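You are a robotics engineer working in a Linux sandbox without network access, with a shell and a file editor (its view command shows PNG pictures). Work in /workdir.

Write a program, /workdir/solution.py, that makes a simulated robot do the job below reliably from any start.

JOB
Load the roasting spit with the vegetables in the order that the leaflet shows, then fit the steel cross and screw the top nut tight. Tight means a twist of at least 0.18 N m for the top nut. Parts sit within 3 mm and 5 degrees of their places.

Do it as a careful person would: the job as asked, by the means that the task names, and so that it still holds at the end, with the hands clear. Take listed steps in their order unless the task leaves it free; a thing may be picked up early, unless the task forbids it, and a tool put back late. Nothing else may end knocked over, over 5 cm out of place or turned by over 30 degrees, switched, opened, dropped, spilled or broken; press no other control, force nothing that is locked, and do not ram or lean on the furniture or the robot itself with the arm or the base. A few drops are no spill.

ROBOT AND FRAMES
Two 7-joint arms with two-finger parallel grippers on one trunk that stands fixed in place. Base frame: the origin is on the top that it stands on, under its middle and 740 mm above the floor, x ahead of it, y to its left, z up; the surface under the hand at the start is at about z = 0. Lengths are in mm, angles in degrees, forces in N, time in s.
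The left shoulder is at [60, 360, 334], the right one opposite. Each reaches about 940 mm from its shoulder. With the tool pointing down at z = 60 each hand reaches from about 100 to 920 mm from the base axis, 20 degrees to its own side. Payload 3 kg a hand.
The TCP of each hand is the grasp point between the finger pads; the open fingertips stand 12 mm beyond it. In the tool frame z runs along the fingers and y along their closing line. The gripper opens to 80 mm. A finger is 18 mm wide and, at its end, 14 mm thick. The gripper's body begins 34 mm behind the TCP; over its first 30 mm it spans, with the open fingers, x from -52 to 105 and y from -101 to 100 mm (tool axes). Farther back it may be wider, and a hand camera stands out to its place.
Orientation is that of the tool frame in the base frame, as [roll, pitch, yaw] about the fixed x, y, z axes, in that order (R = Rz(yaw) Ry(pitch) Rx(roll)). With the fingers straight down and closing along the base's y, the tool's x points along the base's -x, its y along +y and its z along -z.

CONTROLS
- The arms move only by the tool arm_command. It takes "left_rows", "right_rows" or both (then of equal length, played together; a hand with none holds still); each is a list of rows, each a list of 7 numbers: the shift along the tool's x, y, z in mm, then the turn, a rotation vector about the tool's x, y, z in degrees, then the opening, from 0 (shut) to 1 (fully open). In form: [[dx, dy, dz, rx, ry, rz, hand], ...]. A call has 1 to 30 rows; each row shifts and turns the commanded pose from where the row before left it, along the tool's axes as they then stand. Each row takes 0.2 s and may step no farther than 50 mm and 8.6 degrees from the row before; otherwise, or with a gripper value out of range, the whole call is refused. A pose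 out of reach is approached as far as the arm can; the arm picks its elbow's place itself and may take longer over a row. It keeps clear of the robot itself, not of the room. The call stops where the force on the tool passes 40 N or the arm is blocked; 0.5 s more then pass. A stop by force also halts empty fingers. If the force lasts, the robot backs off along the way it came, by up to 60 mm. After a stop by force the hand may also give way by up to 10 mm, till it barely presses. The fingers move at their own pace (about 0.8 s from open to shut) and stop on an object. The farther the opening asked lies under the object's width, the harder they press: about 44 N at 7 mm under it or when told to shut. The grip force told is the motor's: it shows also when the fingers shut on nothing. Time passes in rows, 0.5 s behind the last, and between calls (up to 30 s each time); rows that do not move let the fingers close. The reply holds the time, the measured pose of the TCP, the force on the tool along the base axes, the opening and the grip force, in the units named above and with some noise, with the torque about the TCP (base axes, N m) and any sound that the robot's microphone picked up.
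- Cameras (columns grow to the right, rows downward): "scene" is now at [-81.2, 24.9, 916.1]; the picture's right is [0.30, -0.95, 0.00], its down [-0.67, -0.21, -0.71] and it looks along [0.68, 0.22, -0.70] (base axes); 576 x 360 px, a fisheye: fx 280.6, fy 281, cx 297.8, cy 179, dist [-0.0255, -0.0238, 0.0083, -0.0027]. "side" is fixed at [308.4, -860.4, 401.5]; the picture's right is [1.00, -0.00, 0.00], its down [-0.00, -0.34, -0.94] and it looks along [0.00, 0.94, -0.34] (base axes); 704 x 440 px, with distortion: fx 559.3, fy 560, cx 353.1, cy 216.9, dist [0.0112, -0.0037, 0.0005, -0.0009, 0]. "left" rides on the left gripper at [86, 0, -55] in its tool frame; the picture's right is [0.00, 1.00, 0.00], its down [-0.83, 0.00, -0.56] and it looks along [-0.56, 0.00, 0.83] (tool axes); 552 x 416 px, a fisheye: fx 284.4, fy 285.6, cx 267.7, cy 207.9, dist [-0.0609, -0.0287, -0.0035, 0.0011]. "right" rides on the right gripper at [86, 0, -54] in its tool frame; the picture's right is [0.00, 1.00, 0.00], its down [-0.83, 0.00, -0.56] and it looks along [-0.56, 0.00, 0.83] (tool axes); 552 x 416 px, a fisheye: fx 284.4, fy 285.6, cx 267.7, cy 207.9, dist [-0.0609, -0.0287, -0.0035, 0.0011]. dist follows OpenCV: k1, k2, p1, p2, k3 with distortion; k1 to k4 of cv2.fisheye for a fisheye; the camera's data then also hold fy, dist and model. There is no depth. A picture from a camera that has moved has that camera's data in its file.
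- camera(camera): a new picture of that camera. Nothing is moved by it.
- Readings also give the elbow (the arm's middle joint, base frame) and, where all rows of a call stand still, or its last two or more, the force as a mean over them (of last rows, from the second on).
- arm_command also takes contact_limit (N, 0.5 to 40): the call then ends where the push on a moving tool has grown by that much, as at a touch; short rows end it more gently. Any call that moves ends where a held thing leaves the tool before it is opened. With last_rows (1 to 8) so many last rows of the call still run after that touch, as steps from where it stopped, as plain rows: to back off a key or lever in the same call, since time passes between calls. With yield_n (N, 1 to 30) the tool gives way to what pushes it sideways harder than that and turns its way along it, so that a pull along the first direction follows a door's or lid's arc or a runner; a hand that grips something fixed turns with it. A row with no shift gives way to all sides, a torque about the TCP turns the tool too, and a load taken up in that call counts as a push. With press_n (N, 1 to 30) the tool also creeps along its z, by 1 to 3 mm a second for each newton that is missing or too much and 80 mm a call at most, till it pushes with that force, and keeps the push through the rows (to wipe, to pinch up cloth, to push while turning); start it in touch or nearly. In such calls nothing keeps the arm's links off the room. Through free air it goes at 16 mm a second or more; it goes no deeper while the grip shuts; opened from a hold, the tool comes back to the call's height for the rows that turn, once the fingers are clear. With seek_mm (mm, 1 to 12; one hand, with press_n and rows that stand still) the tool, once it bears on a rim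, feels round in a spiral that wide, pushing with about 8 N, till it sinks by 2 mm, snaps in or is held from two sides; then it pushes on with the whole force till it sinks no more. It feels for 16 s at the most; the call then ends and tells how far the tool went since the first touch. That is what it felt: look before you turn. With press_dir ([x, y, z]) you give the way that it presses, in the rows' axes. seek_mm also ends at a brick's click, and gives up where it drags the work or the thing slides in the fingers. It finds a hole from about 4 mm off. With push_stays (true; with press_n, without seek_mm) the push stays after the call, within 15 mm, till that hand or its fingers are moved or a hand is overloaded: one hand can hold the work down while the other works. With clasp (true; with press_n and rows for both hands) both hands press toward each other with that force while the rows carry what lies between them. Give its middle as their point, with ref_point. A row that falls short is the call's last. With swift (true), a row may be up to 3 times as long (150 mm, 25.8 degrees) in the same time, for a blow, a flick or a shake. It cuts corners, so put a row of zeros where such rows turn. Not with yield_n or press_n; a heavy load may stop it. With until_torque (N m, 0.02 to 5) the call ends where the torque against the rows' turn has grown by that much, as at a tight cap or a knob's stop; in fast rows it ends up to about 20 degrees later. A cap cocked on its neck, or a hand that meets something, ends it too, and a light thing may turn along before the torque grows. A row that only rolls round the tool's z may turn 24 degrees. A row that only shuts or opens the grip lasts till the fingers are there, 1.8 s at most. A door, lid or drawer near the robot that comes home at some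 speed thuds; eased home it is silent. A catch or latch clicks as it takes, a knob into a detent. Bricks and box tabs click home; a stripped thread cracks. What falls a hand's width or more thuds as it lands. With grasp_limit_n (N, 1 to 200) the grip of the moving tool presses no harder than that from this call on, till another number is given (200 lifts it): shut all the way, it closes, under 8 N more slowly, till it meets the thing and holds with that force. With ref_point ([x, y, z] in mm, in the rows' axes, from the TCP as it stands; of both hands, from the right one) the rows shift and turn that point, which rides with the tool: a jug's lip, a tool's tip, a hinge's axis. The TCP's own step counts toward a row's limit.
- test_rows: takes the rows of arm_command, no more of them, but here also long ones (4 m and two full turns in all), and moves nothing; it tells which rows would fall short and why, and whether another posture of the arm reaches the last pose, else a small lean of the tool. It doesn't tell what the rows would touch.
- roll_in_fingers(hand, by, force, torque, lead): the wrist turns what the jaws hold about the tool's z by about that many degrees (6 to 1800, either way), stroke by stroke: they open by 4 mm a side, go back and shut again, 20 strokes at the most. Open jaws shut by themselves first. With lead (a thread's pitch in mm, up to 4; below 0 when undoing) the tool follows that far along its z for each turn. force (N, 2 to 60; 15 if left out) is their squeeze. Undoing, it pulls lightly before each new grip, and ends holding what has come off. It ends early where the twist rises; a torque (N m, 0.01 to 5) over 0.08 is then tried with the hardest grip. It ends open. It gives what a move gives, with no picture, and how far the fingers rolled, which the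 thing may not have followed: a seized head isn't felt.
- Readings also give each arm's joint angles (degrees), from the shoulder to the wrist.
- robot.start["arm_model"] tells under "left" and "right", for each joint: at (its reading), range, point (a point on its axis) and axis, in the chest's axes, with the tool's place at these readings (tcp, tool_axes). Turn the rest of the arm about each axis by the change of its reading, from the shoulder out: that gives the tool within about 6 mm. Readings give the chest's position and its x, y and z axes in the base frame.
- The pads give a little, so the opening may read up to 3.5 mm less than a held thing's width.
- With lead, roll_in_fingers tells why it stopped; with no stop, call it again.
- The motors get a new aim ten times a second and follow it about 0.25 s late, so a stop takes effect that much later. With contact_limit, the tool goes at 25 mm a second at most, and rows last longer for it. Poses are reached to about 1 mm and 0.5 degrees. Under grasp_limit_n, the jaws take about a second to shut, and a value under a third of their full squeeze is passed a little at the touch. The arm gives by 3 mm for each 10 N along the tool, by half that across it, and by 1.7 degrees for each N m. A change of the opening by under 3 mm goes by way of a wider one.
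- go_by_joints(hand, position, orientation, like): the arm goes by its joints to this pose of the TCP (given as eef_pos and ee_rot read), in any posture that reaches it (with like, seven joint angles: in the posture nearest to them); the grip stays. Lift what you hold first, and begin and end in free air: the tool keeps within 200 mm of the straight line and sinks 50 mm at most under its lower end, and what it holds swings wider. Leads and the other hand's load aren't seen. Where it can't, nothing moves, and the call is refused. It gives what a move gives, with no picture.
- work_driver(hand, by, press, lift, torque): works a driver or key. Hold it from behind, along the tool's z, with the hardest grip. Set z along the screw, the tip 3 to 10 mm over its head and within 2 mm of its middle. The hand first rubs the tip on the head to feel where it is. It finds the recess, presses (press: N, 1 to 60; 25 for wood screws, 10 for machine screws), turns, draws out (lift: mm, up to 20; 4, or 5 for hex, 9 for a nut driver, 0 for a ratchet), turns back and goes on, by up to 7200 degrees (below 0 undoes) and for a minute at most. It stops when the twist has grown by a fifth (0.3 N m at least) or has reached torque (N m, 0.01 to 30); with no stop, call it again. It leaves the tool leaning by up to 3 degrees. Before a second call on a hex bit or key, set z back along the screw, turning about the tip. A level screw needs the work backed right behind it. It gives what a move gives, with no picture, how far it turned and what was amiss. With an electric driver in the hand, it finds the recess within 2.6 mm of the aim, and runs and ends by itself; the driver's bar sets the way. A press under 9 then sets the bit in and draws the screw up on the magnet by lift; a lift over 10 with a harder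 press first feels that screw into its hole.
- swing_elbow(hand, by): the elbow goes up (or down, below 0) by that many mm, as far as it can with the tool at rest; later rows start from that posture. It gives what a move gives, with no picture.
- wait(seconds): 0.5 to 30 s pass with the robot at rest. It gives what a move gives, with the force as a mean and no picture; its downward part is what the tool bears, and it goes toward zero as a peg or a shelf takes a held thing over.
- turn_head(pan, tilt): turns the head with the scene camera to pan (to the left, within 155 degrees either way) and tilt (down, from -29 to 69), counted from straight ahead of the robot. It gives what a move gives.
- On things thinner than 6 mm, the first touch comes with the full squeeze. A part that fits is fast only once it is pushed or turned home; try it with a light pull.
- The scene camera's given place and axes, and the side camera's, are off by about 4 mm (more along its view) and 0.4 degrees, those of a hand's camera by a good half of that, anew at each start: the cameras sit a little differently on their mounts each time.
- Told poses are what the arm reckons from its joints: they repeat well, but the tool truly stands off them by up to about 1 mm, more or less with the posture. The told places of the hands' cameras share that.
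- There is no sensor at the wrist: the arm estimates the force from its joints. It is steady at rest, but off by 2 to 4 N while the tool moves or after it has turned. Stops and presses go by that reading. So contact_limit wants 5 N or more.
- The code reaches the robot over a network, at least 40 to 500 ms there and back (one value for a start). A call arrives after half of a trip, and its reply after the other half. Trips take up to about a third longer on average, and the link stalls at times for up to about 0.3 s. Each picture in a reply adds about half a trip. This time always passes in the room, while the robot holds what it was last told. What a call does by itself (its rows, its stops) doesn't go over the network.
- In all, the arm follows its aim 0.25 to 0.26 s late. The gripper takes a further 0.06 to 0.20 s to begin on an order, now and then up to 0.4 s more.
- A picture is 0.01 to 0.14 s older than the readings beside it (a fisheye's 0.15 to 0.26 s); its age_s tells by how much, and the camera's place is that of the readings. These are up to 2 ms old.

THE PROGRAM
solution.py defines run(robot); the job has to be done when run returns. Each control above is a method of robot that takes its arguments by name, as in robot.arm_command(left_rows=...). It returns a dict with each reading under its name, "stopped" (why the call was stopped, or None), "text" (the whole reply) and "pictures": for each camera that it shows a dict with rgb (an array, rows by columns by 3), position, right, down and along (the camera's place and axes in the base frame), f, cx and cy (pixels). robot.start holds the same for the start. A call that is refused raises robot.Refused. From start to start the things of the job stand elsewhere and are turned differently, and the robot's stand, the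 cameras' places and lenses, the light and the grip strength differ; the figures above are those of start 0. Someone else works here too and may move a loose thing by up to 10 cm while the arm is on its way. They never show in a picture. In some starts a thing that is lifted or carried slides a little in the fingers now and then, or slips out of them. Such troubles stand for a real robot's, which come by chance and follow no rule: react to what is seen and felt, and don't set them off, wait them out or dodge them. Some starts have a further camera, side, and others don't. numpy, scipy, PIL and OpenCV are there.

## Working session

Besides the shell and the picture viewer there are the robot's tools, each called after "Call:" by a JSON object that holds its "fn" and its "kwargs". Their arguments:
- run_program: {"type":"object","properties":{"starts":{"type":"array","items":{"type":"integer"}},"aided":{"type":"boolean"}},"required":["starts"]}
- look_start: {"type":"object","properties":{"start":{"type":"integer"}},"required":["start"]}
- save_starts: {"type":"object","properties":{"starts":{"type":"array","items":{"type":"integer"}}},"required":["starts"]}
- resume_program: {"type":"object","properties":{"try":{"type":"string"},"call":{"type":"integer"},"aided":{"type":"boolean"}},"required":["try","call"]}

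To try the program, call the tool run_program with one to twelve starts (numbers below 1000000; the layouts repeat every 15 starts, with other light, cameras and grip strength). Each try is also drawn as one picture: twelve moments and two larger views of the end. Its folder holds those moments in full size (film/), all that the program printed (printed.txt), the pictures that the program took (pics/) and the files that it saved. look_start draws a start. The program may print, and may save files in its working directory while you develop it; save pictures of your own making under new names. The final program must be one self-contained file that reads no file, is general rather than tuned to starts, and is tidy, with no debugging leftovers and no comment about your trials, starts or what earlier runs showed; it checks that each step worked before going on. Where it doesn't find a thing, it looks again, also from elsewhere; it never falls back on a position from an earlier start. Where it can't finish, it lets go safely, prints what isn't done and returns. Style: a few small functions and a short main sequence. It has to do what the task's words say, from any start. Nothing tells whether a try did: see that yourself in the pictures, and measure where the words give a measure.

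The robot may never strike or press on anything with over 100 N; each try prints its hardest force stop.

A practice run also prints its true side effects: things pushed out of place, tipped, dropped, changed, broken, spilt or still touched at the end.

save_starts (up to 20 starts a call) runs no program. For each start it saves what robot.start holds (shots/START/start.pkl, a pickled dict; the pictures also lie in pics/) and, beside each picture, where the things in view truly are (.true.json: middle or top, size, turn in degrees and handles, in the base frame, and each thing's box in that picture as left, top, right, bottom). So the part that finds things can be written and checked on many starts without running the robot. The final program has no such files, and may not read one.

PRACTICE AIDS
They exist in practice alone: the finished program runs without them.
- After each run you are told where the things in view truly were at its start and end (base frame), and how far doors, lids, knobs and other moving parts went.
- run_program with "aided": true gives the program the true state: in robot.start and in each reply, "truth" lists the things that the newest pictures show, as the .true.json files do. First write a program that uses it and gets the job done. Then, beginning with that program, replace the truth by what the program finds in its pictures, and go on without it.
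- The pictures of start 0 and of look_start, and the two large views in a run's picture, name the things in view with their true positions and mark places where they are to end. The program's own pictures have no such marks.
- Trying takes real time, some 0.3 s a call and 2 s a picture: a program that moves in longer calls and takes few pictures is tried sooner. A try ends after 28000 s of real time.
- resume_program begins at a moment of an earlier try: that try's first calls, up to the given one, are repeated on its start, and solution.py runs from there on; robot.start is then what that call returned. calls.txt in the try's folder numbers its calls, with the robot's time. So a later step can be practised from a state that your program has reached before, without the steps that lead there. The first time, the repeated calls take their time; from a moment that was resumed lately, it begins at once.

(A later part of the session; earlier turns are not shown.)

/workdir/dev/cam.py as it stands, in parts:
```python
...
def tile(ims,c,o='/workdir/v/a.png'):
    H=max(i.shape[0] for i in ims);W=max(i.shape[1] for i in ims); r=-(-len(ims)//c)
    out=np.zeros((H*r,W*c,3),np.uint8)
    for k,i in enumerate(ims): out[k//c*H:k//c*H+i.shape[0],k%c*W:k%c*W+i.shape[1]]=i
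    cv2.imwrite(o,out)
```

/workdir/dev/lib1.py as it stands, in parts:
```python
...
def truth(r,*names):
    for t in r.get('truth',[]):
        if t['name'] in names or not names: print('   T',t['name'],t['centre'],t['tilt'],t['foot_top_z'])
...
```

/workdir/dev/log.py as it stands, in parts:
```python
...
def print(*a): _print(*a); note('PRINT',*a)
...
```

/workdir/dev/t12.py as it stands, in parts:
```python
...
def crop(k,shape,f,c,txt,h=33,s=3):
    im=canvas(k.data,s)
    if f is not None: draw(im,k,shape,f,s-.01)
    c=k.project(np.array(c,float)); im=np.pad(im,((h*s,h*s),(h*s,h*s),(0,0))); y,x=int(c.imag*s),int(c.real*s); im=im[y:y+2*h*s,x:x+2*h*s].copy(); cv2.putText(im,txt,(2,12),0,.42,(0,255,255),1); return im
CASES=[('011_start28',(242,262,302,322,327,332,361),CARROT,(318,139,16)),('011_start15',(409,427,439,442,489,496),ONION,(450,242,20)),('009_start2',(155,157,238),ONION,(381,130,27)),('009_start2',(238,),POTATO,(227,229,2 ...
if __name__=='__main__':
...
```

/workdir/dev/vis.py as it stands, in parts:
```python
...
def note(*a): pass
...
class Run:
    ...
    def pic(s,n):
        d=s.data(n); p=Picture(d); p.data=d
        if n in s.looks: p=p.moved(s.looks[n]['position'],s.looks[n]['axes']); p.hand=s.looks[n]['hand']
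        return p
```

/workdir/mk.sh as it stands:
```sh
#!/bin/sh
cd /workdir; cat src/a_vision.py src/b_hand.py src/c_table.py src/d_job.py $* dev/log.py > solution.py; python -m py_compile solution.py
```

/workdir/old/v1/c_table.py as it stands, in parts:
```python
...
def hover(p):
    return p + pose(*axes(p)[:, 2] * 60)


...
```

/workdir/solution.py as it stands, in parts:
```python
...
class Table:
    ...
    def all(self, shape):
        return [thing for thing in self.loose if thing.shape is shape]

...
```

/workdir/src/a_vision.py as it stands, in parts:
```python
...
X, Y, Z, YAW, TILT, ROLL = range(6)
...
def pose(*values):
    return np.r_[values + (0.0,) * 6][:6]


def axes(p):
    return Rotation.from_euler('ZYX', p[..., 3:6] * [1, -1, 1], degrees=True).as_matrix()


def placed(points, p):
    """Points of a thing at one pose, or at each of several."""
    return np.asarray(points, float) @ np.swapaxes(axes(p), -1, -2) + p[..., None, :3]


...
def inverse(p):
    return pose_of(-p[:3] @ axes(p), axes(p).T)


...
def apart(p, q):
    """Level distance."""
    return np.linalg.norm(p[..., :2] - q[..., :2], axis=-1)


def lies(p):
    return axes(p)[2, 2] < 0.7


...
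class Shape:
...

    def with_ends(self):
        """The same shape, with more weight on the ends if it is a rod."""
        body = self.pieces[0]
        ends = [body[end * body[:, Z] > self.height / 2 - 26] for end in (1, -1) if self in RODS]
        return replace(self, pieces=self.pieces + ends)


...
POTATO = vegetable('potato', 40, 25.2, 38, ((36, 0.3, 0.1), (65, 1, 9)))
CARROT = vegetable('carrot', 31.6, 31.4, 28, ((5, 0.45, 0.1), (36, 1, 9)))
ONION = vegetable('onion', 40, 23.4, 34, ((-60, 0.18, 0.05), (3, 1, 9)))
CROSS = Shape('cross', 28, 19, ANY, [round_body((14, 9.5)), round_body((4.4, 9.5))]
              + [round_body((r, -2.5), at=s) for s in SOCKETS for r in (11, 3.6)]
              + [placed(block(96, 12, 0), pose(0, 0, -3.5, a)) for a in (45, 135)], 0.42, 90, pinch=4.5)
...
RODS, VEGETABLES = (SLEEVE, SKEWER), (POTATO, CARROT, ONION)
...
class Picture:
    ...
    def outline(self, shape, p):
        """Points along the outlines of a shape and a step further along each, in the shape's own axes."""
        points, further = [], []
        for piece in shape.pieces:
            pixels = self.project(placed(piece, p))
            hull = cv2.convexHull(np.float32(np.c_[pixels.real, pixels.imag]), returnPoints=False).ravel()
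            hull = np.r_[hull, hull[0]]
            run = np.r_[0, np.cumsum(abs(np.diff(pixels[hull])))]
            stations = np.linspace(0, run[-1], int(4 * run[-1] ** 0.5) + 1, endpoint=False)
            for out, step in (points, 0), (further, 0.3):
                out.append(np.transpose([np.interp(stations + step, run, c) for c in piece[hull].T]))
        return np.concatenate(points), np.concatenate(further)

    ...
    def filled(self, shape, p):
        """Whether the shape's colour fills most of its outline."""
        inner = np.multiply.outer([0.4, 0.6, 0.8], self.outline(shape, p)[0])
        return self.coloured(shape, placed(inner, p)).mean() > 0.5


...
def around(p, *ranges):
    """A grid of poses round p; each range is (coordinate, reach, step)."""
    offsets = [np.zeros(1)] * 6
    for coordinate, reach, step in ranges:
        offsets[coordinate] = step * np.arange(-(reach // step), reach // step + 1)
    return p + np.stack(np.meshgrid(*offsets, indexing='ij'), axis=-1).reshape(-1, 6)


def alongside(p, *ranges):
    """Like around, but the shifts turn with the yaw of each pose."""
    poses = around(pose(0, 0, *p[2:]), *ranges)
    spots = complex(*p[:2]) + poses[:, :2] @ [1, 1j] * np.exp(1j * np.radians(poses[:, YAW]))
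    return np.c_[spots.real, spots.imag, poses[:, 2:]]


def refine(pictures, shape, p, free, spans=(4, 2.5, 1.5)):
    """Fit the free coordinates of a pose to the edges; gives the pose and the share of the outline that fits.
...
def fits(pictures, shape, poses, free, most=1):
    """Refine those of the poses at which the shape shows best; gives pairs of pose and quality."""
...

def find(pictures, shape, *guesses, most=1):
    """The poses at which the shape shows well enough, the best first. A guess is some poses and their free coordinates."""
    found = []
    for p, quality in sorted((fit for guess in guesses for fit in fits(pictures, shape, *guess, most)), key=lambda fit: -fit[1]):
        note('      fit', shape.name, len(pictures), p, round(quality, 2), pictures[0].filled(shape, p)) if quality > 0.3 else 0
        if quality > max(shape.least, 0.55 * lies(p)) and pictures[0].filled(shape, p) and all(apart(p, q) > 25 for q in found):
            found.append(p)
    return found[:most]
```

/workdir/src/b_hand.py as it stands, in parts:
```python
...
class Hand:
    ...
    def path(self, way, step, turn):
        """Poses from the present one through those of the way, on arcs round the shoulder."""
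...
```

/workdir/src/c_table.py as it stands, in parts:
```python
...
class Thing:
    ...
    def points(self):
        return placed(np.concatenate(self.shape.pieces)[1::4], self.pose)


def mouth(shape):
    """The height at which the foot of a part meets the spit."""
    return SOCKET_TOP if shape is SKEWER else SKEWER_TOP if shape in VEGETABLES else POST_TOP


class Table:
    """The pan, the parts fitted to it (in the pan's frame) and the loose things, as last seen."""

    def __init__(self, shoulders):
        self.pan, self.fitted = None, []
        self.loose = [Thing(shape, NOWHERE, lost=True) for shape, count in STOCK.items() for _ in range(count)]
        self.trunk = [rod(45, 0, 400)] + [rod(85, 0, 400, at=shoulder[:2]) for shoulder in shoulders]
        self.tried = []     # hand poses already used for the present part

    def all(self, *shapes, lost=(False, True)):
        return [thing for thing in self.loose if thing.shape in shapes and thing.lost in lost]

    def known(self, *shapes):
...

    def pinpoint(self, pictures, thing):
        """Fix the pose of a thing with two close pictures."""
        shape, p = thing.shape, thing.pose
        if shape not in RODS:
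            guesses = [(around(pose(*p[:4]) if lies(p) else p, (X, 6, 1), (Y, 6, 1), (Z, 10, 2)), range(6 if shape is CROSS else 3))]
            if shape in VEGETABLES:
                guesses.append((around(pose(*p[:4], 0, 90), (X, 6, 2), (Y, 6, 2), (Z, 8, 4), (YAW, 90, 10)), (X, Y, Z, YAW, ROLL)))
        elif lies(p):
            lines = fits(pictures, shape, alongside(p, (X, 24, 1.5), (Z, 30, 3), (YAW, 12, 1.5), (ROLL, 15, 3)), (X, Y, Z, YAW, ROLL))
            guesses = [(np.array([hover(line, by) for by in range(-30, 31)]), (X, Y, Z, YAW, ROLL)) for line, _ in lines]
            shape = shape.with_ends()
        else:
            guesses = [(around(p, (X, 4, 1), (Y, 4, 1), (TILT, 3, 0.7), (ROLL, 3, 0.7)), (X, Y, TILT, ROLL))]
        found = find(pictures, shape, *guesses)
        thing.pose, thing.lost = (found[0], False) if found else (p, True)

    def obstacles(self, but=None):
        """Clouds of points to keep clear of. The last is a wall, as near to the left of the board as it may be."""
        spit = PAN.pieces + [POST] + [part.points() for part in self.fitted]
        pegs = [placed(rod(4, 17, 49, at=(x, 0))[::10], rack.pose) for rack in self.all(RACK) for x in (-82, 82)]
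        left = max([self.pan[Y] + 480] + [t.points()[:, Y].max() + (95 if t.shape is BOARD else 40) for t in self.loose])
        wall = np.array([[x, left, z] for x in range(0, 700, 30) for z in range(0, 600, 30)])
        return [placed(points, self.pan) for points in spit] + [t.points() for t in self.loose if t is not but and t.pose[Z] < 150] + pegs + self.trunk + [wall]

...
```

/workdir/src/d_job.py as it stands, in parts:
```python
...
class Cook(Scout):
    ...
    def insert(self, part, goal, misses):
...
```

View /workdir/v/a.png

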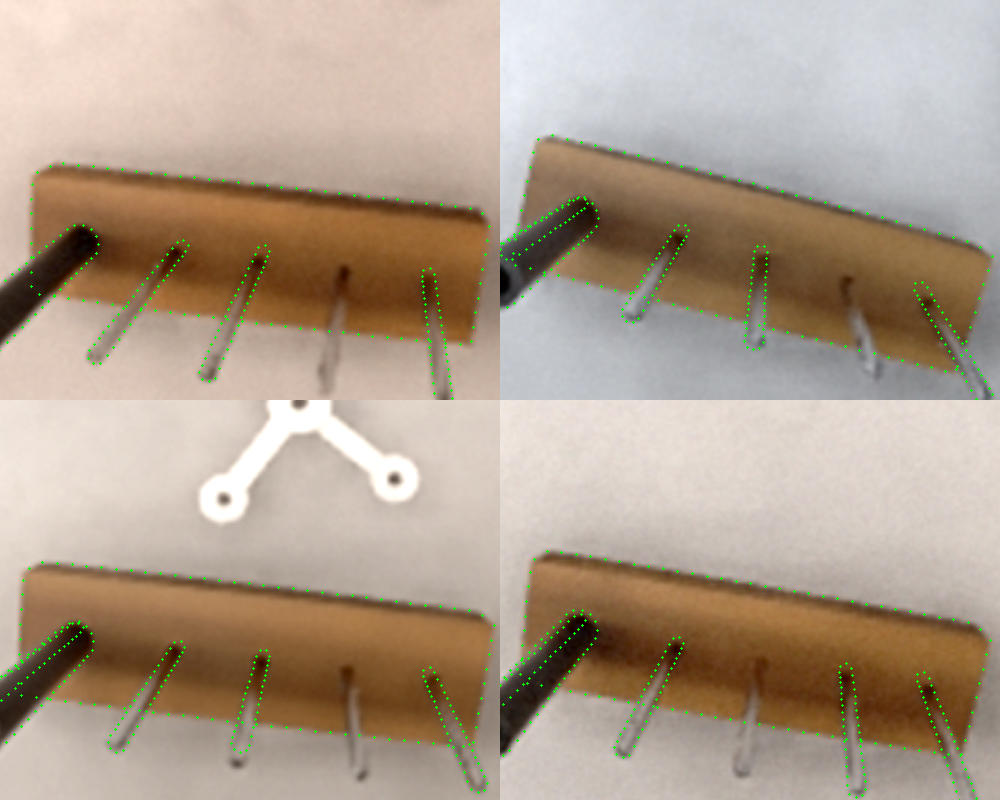

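```bash
cd /workdir && sed -i 's/(155,157,238),ONION/(155,157,716),ONION/; s/(409,427,/(427,/' dev/t12.py && python dev/t12.py | tail -10
```

```text
009_start2 157 onion standing 0.30 lying 0.78 [381.87 128.86  28.   -46.32   0.    90.  ] 0.2s
009_start2 716 onion standing 0.31 lying 0.45 [378.59 137.19  28.   -86.4    0.    90.  ] 0.2s
009_start2 238 potato standing 0.28 lying 0.67 [227.64 228.17  28.    31.19   0.    90.  ] 0.2s
009_start2 240 potato standing 0.48 lying 0.54 [226.25 227.61  28.    30.28   0.    90.  ] 0.2s
009_start2 258 potato standing 0.27 lying 0.74 [226.85 229.06  28.   -60.75   0.    90.  ] 0.1s
009_start2 260 potato standing 0.34 lying 0.67 [227.81 229.04  28.   -64.26   0.    90.  ] 0.2s
009_start2 278 potato standing 0.29 lying 0.64 [226.9  228.92  28.   -62.7    0.    90.  ] 0.1s
009_start2 280 potato standing 0.38 lying 0.55 [225.5  226.2   28.   -31.14   0.    90.  ] 0.2s
009_start2 298 potato standing 0.26 lying 0.73 [227.55 229.1   28.   -61.73   0.    90.  ] 0.1s
009_start2 300 potato standing 0.39 lying 0.59 [228.71 228.79  28.   -62.76   0.    90.  ] 0.2s
```

View /workdir/v/a.png

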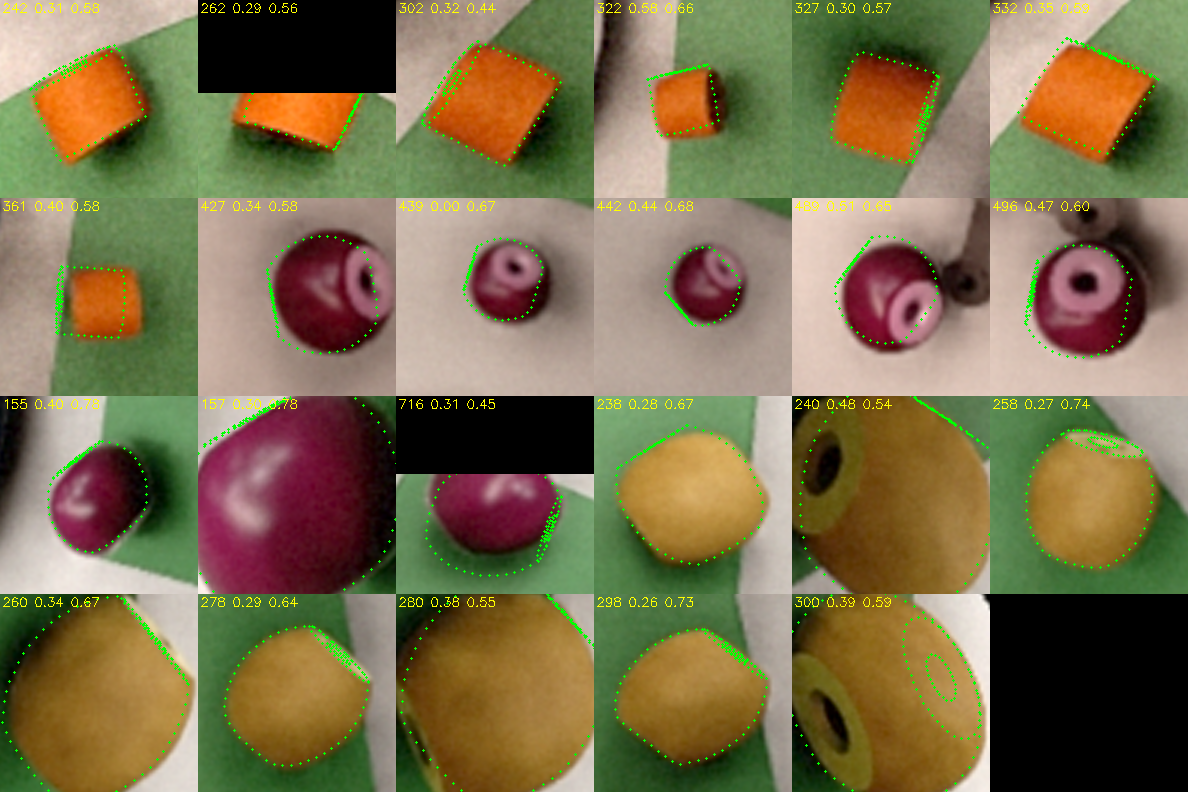

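```bash
cd /workdir && cat > /tmp/a.py <<'E'
import sys; sys.path.insert(0,'/workdir/dev')
from t12 import *
r=Run('009_start2')
ims=[crop(r.pic(n),ONION,None,c,str(n),66,3) for n,c in((157,(381,130,27)),(240,(227,229,26)),(260,(227,229,26)),(280,(227,229,26)),(300,(227,229,26)))]
r=Run('011_start15'); ims.append(crop(r.pic(491),ONION,None,(450,242,20),'491',66,3))
print([t for t in r.truth[491] if 'onion' in t['name']])
tile(ims,3)
E
python /tmp/a.py
```

```text
[{'name': 'red onion', 'centre': [325.0, 31.0, 54.0], 'size': [40.0, 40.0, 34.0], 'yaw': 175.0, 'tilt': 0, 'foot_top_z': [37.0, 71.0]}, {'name': 'red onion', 'centre': [240.0, -50.0, 54.0], 'size': [40.0, 40.0, 34.0], 'yaw': -88.0, 'tilt': 0, 'foot_top_z': [37.0, 71.0]}, {'name': 'red onion', 'centre': [241.0, 32.0, 120.0], 'size': [40.0, 40.0, 34.0], 'yaw': 96.0, 'tilt': 0, 'foot_top_z': [103.0, 137.0]}, {'name': 'red onion', 'centre': [450.0, 242.0, 19.0], 'size': [40.0, 40.0, 34.0], 'yaw': 13.0, 'tilt': 128, 'foot_top_z': [-12.0, 50.0]}]
```

View /workdir/v/a.png

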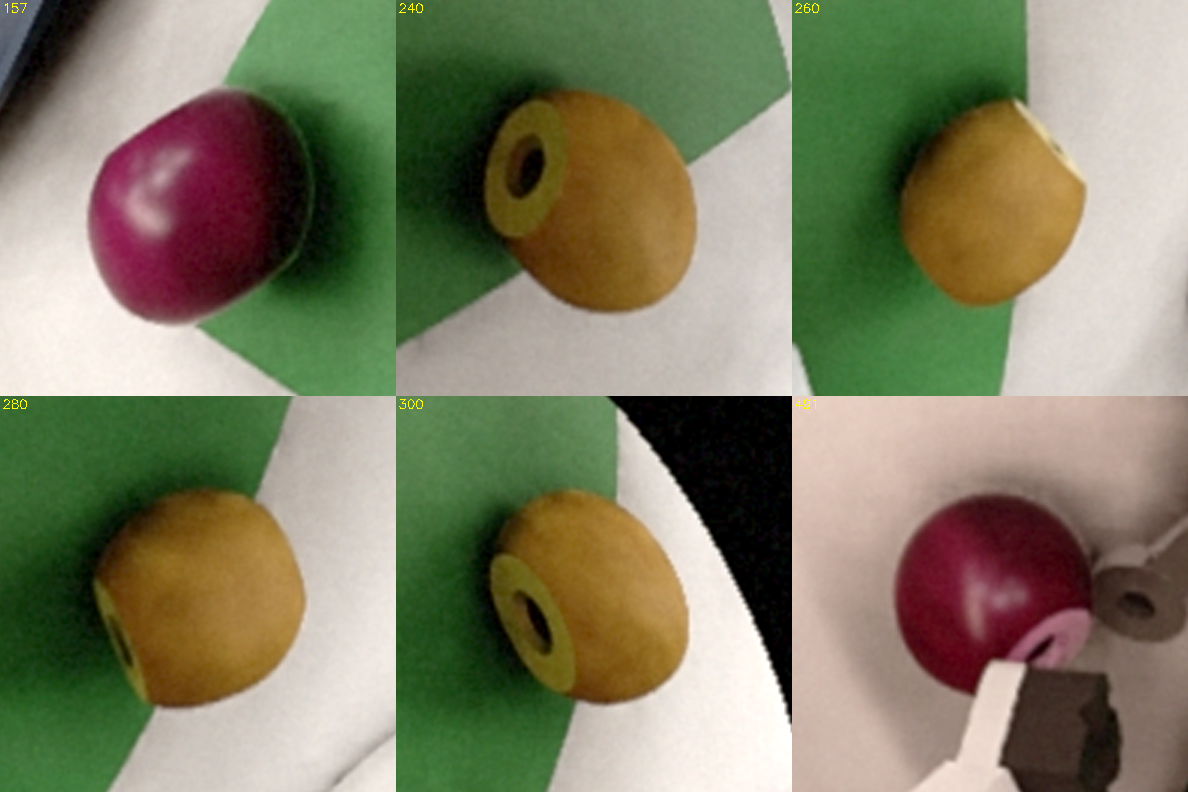

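```bash
cd /workdir && python - <<'E'
p='src/a_vision.py'; s=open(p).read()
s=s.replace('''        points, further = [], []
        for piece in shape.pieces:
''','''        points, further = [], []
        for piece in shape.facing(placed([self.position], inverse(p))[0]):
''')
s=s.replace('''    def with_ends(self):''','''    def facing(self, eye):
        """The pieces that show from a point: of a vegetable's two cut faces, one at most."""
        if self not in VEGETABLES:
            return self.pieces
        edge_on = abs(eye[Z]) - self.height / 2 < 0.25 * np.linalg.norm(eye)
        return [piece * np.copysign(1, eye[Z]) for piece in self.pieces[:1 if edge_on else None]]

    def with_ends(self):''')
s=s.replace('''        body = self.pieces[0]
        ends = [body[end * body[:, Z] > self.height / 2 - 26] for end in (1, -1) if self in RODS]
        return replace(self, pieces=self.pieces + ends)''','''        body = self.pieces[0]
        ends = [body[end * body[:, Z] > self.height / 2 - 26] for end in (1, -1)]
        return replace(self, pieces=[body] + ends) if self in RODS else self''')
s=s.replace("return axes(p)[2, 2] < 0.7","return axes(p)[2, 2] < 0.97").replace("def lies(p)","def tipped(p)")
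s=s[:s.index('def find(')]+'''def find(pictures, shape, *guesses, most=1):
    """The poses at which the shape shows well enough, the best first.

    Each guess is some poses and their free coordinates; the likeliest guess comes first."""
    ranked = [(0.06 * rank - quality, *p) for rank, guess in enumerate(guesses) for p, quality in fits(pictures, shape, *guess, most)
              if (note('      fit', shape.name, len(pictures), p, round(quality, 2), pictures[0].filled(shape, p)) if quality > 0.3 else 0) or 1
              if quality > max(shape.least, 0.55 * (shape.height > 100 and tipped(p))) and pictures[0].filled(shape, p)]
    found = []
    for p in np.reshape(sorted(ranked), (-1, 7))[:, 1:]:
        if all(apart(p, other) > 25 for other in found):
            found.append(p)
    return found[:most]
'''
open(p,'w').write(s)
import re
for f in 'b_hand','c_table','d_job':
    p=f'src/{f}.py'; s=open(p).read(); s=re.sub(r'\blies\(','tipped(',s)
    s=s.replace("guesses.append((around(pose(*p[:4], 0, 90), (X, 6, 2), (Y, 6, 2), (Z, 8, 4), (YAW, 90, 10)), (X, Y, Z, YAW, ROLL)))",
    "over = around(pose(*p[:4], 0, 60), (X, 6, 2), (Y, 6, 2), (Z, 9, 3), (YAW, 180, 12), (ROLL, 30, 15))\n                guesses.append((over, (X, Y, Z, YAW, ROLL)))")
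    open(p,'w').write(s)
E
cat > dev/t13.py <<'E'
from t12 import *
ims=[]
for d,shape,c,sets in [('011_start28',CARROT,(318,139,24),[(242,302),(302,327),(242,302,327,332),(322,361)]),('011_start15',ONION,(450,242,20),[(489,496),(491,489),(427,442,489,496)]),('009_start2',ONION,(381,130,27),[(157,155)]),('009_start2',POTATO,(227,229,26),[(240,238),(260,258),(280,278),(300,298),(238,258,278,298)])]:
    r=Run(d); T=Table([]); print([(t['centre'],t['tilt']) for t in r.truth[sets[0][0]] if apart(np.array(t['centre']),np.array(c))<5])
    for ns in sets:
        Q=[]; vis.note=lambda *a: Q.append((round(a[3][5]),a[4])); pics=[r.pic(n) for n in ns]; th=Thing(shape,pose(*c)+pose(3,-2,2)); t=time.time(); T.pinpoint(pics,th)
        print(ns,th.pose,th.lost,'%.1fs'%(time.time()-t),*['%d:%.2f'%q for q in Q]); ims+=[crop(k,shape,th.pose,c,str(ns),50,2) for k in pics[:2]]
tile(ims,8)
E
python dev/t13.py
```

```text
[([318.0, 139.0, 23.0], 90)]
(242, 302) [ 318.37  138.84   24.52 -176.31    0.     93.4 ] False 1.3s 93:0.83
(302, 327) [ 318.34  138.91   24.03 -174.68    0.     92.83] False 1.3s 93:0.79
(242, 302, 327, 332) [318.44 138.71  24.31   4.36   0.    85.73] False 2.5s 86:0.79
(322, 361) [ 319.37  139.76   23.59 -174.56    0.     90.88] False 1.2s 0:0.48 91:0.70
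[([450.0, 242.0, 19.0], 128)]
(489, 496) [450.01 241.46  21.71  58.31   0.    57.74] False 1.2s 0:0.51 58:0.73
(491, 489) [448.86 240.21  22.44  65.08   0.    41.05] False 1.2s 0:0.48 41:0.57
(427, 442, 489, 496) [ 450.2   241.44   21.37 -110.35    0.     54.24] False 2.4s 0:0.33 54:0.47
[([381.0, 130.0, 27.0], 90)]
(157, 155) [383.36 128.01  25.97 -43.37   0.    89.29] False 1.2s 0:0.38 89:0.68
[([227.0, 229.0, 26.0], 90)]
(240, 238) [226.6  228.91  25.11 -55.84   0.    80.56] False 1.2s 0:0.37 81:0.69
(260, 258) [226.87 229.03  27.77 118.75   0.    89.74] False 1.2s 0:0.30 90:0.76
(280, 278) [227.2  229.16  27.19 -61.58   0.    89.97] False 1.2s 90:0.82
(300, 298) [227.89 228.91  27.1  -59.81   0.    90.23] False 1.2s 0:0.31 90:0.78
(238, 258, 278, 298) [227.31 229.15  27.11 118.66   0.    92.06] False 2.4s 92:0.88
```

View /workdir/v/a.png

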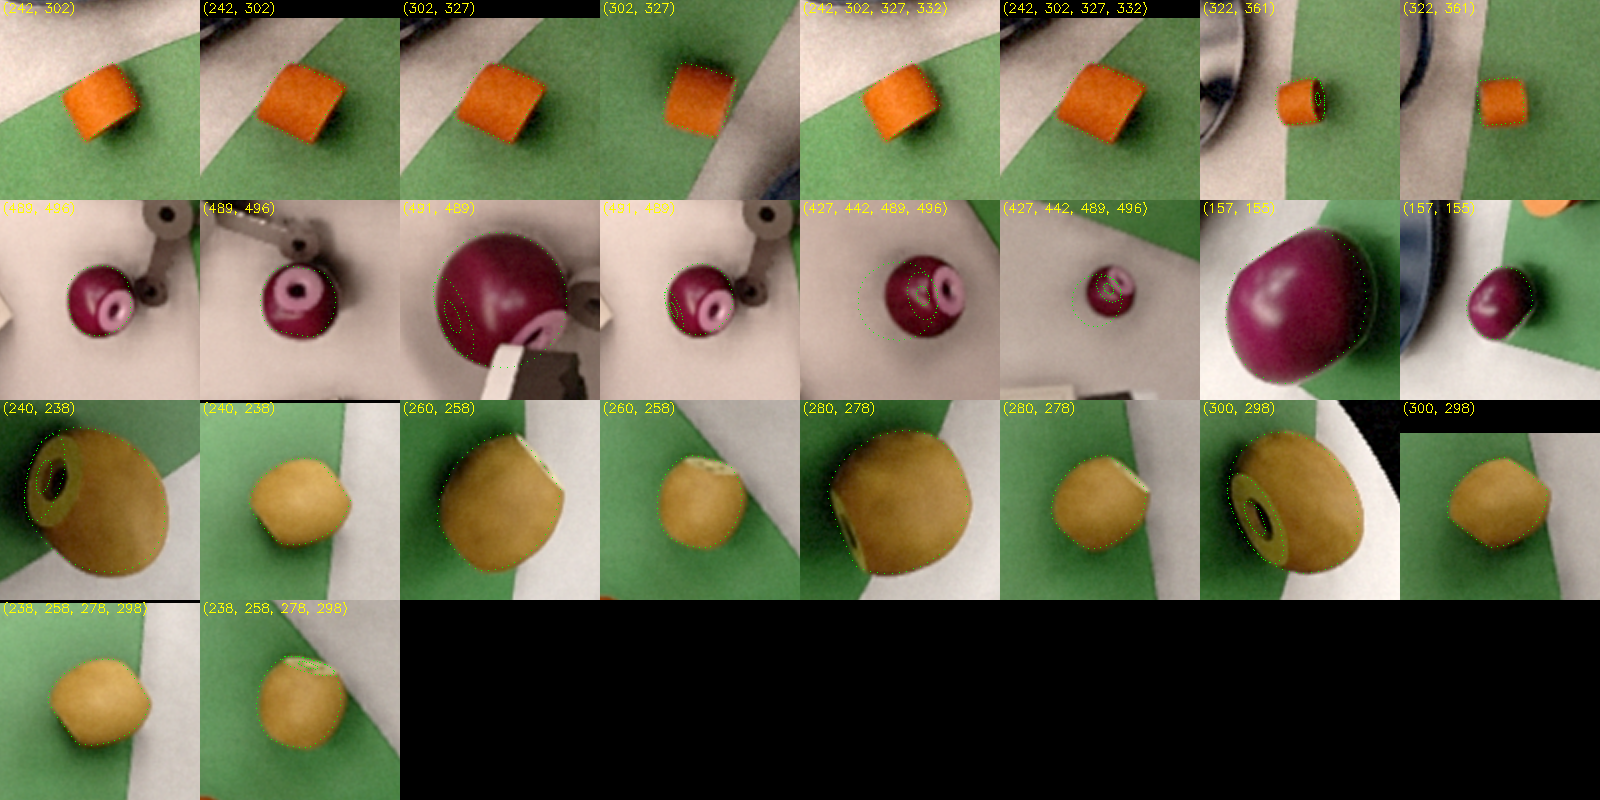

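```bash
cd /workdir && python - <<'E'
p='src/c_table.py'; s=open(p).read()
a=s.index('    def pinpoint('); b=s.index('    def obstacles(')
s=s[:a]+s[b:]
s=s.replace('''        return placed(np.concatenate(self.shape.pieces)[1::4], self.pose)

''','''        return placed(np.concatenate(self.shape.pieces)[1::4], self.pose)

    def pinpoint(self, pictures):
        """Fix the pose with close pictures from two or more sides."""
        shape, p, free = self.shape, self.pose, (X, Y, Z, YAW, ROLL)
        if shape in RODS and tipped(p):
            lines = fits(pictures, shape, alongside(p, (X, 24, 1.5), (Z, 30, 3), (YAW, 12, 1.5), (ROLL, 15, 3)), free)
            shape, guesses = shape.with_ends(), [(np.array([hover(line, by) for by in range(-40, 41)]), free) for line, _ in lines]
        elif shape in RODS:
            guesses = [(around(p, (X, 4, 1), (Y, 4, 1), (TILT, 3, 0.7), (ROLL, 3, 0.7)), (X, Y, TILT, ROLL))]
        elif shape in VEGETABLES:
            guesses = [(around(pose(*p[:4]), (X, 6, 1), (Y, 6, 1), (Z, 10, 2)), (X, Y, Z))]
            for ball, _ in fits(pictures, shape, around(pose(*p[:4], 0, 90), (X, 8, 2), (Y, 8, 2), (Z, 9, 3), (YAW, 90, 30)), free):
                guesses.append((around(pose(*ball[:4], 0, 55), (X, 2, 1.5), (Y, 2, 1.5), (Z, 2, 2), (YAW, 180, 6), (ROLL, 35, 5)), free))
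        else:
            guesses = [(around(p, (X, 6, 1), (Y, 6, 1), (Z, 10, 2)), range(6 if shape is CROSS else 3))]
        found = find(pictures, shape, *guesses)
        self.pose, self.lost = (found[0], False) if found else (p, True)

''')
open(p,'w').write(s)
E
sed -i 's/T.pinpoint(pics,th)/th.pinpoint(pics)/; s/(427,442,489,496)/(427,442,439),(491,489,496)/' dev/t13.py; python dev/t13.py
cat > dev/t14.py <<'E'
from t12 import *
for d in 0,1,3,4:
    r=Run('010_start%d'%d); print(d,[(n,r.looks[n]['hand'][:5].round().astype(int).tolist()) for n in r.ns[-9:] if n in r.looks])
    print([(t['name'],t['centre'],t['tilt'],t['yaw']) for t in r.truth[r.ns[-2]] if t['name'] in('skewer','post sleeve')])
E
python dev/t14.py
```

```text
[([318.0, 139.0, 23.0], 90)]
(242, 302) [318.34 138.86  24.62 183.79   0.    93.56] False 1.2s 94:0.82
(302, 327) [ 318.33  138.93   24.03 -174.71    0.     92.75] False 1.2s 93:0.78
(242, 302, 327, 332) [318.45 138.71  24.33   4.36   0.    85.75] False 2.0s 86:0.79
(322, 361) [319.34 139.76  23.52   5.68   0.    89.19] False 0.8s 0:0.48 89:0.71
[([450.0, 242.0, 19.0], 128)]
(489, 496) [450.56 241.28  21.24  59.25   0.    47.89] False 0.8s 0:0.51 48:0.61
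(491, 489) [448.82 240.19  22.22 124.66   0.    81.44] False 0.7s 0:0.48 81:0.55
(427, 442, 439) [440.58 249.23  22.38 102.21   0.    40.  ] False 1.2s 40:0.60
(491, 489, 496) [449.28 240.91  21.29 129.09   0.    76.11] False 1.5s 0:0.46 76:0.52
[([381.0, 130.0, 27.0], 90)]
(157, 155) [383.38 127.6   25.63 -45.06   0.    86.08] False 0.8s 0:0.38 86:0.70
[([227.0, 229.0, 26.0], 90)]
(240, 238) [227.87 229.68  27.96 120.49   0.    88.52] False 0.8s 0:0.37 89:0.74
(260, 258) [ 226.86  229.01   27.78 -241.45    0.     89.68] False 0.8s 0:0.30 90:0.77
(280, 278) [227.2  229.16  27.2  -61.57   0.    90.  ] False 0.8s 90:0.82
(300, 298) [ 227.88  228.91   27.1  -239.82    0.     89.79] False 0.8s 0:0.31 90:0.79
(238, 258, 278, 298) [ 227.31  229.17   27.08 -241.7     0.     91.81] False 1.8s 92:0.87
0 [(166, [357, -251, 335, 0, -20]), (169, [356, -10, 335, 0, -20]), (173, [356, 290, 336, 0, -20]), (177, [364, -248, 225, -32, 0]), (180, [368, -276, 225, 47, 0]), (183, [362, -305, 225, -22, -35]), (186, [316, -160, 225, 57, -35]), (189, [262, 183, 224, 18, 0]), (192, [285, 168, 224, 98, 0])]
[('post sleeve', [603.0, -315.0, 9.0], 90, -141.0), ('skewer', [422.0, -230.0, 81.0], 2, -89.0), ('skewer', [423.0, -270.0, 81.0], 2, -89.0), ('skewer', [345.0, -310.0, 23.0], 106, -92.0), ('skewer', [339.0, -307.0, 3.0], 90, 35.0)]
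1 [(155, [346, -264, 335, 0, -20]), (158, [346, -24, 336, 0, -20]), (162, [344, 275, 336, 0, -20]), (166, [469, -341, 224, -34, -35]), (169, [455, -190, 225, 46, -35]), (172, [349, -324, 225, -25, -35]), (175, [308, -177, 225, 55, -35]), (178, [250, 169, 224, 19, 0]), (181, [275, 154, 224, 98, 0])]
[('post sleeve', [400.0, -325.0, 101.0], 0, -95.0), ('skewer', [410.0, -235.0, 81.0], 2, -97.0), ('skewer', [405.0, -275.0, 81.0], 2, -97.0), ('skewer', [401.0, -310.0, 81.0], 3, -97.0), ('skewer', [308.0, -341.0, 3.0], 90, 134.0)]
3 [(166, [362, -253, 335, 0, -20]), (169, [362, -13, 335, 0, -20]), (173, [362, 287, 335, 0, -20]), (177, [369, -251, 225, -33, 0]), (180, [372, -279, 224, 46, 0]), (183, [366, -312, 225, -24, -35]), (186, [324, -165, 225, 56, -35]), (189, [267, 180, 225, 18, 0]), (192, [290, 165, 224, 97, 0])]
[('post sleeve', [491.0, -354.0, 28.0], 107, -102.0), ('skewer', [389.0, -191.0, 81.0], 2, -82.0), ('skewer', [390.0, -230.0, 81.0], 3, -86.0), ('skewer', [322.0, -286.0, 3.0], 90, 158.0), ('skewer', [420.0, -260.0, 37.0], 90, 9.0)]
4 [(168, [335, -260, 335, 0, -20]), (171, [334, -20, 335, 0, -20]), (175, [334, 280, 336, 0, -20]), (179, [459, -334, 224, -33, -35]), (182, [442, -183, 225, 47, -35]), (185, [340, -314, 225, -22, -35]), (188, [293, -170, 225, 58, -35]), (191, [240, 173, 226, 20, 0]), (194, [264, 159, 226, 100, 0])]
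[('post sleeve', [488.0, -194.0, 9.0], 90, -176.0), ('skewer', [426.0, -93.0, 81.0], 1, -91.0), ('skewer', [426.0, -133.0, 81.0], 1, -91.0), ('skewer', [346.0, -171.0, 23.0], 106, -77.0), ('skewer', [352.0, -233.0, 24.0], 107, -65.0)]
```

```bash
cd /workdir && cat > /tmp/a.py <<'E'
import sys; sys.path.insert(0,'/workdir/dev')
from t12 import *
r=Run('011_start15'); ims=[]
for n in 427,442,489,491,496: print(n,[(t['centre'],t['tilt'],t['yaw']) for t in r.truth[n] if 'onion' in t['name'] and t['tilt']>9])
for ns in (489,),(491,),(496,),(491,489,496):
    pics=[r.pic(n) for n in ns]
    F=sorted([refine(pics,ONION,pose(450,241.5,20,y,0,52),(X,Y,YAW,ROLL)+(Z,)*(len(ns)>1)) for y in range(0,360,10)],key=lambda f:-f[1])
    print(ns,F[:3]); ims+=[crop(k,ONION,F[0][0],(450,242,20),str(ns),50,3) for k in pics]
tile(ims,3)
E
python /tmp/a.py
```

```text
427 [([441.0, 250.0, 19.0], 128, 17.0)]
442 [([441.0, 250.0, 19.0], 128, 17.0)]
489 [([450.0, 242.0, 19.0], 128, 13.0)]
491 [([450.0, 242.0, 19.0], 128, 13.0)]
496 [([450.0, 242.0, 19.0], 128, 13.0)]
(489,) [(array([451.06, 241.28,  20.  ,  59.04,   0.  ,  50.47]), np.float64(0.7746941190065415)), (array([450.7 , 241.41,  20.  , 181.15,   0.  ,  48.58]), np.float64(0.728517653954267)), (array([450.63, 241.44,  20.  , 248.93,   0.  ,  53.31]), np.float64(0.7099253480689843))]
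(491,) [(array([449.32, 241.47,  20.  , 219.23,   0.  ,  51.95]), np.float64(0.5769586871387515)), (array([449.31, 241.47,  20.  , 212.01,   0.  ,  48.85]), np.float64(0.5722953515442939)), (array([449.37, 241.41,  20.  , 203.62,   0.  ,  47.09]), np.float64(0.5649789624025459))]
(496,) [(array([452.04, 240.89,  20.  ,  49.66,   0.  ,  48.36]), np.float64(0.7973298389278078)), (array([451.8 , 240.98,  20.  ,  59.9 ,   0.  ,  48.17]), np.float64(0.769048554871755)), (array([452.5 , 240.61,  20.  ,  30.41,   0.  ,  50.79]), np.float64(0.7559455400570392))]
(491, 489, 496) [(array([449.77, 241.54,  21.3 , 250.61,   0.  ,  53.06]), np.float64(0.6674452989194233)), (array([449.78, 241.56,  21.32, 250.69,   0.  ,  53.2 ]), np.float64(0.6637372314830804)), (array([449.45, 241.19,  20.98,  74.3 ,   0.  ,  41.96]), np.float64(0.6623384461875014))]
```

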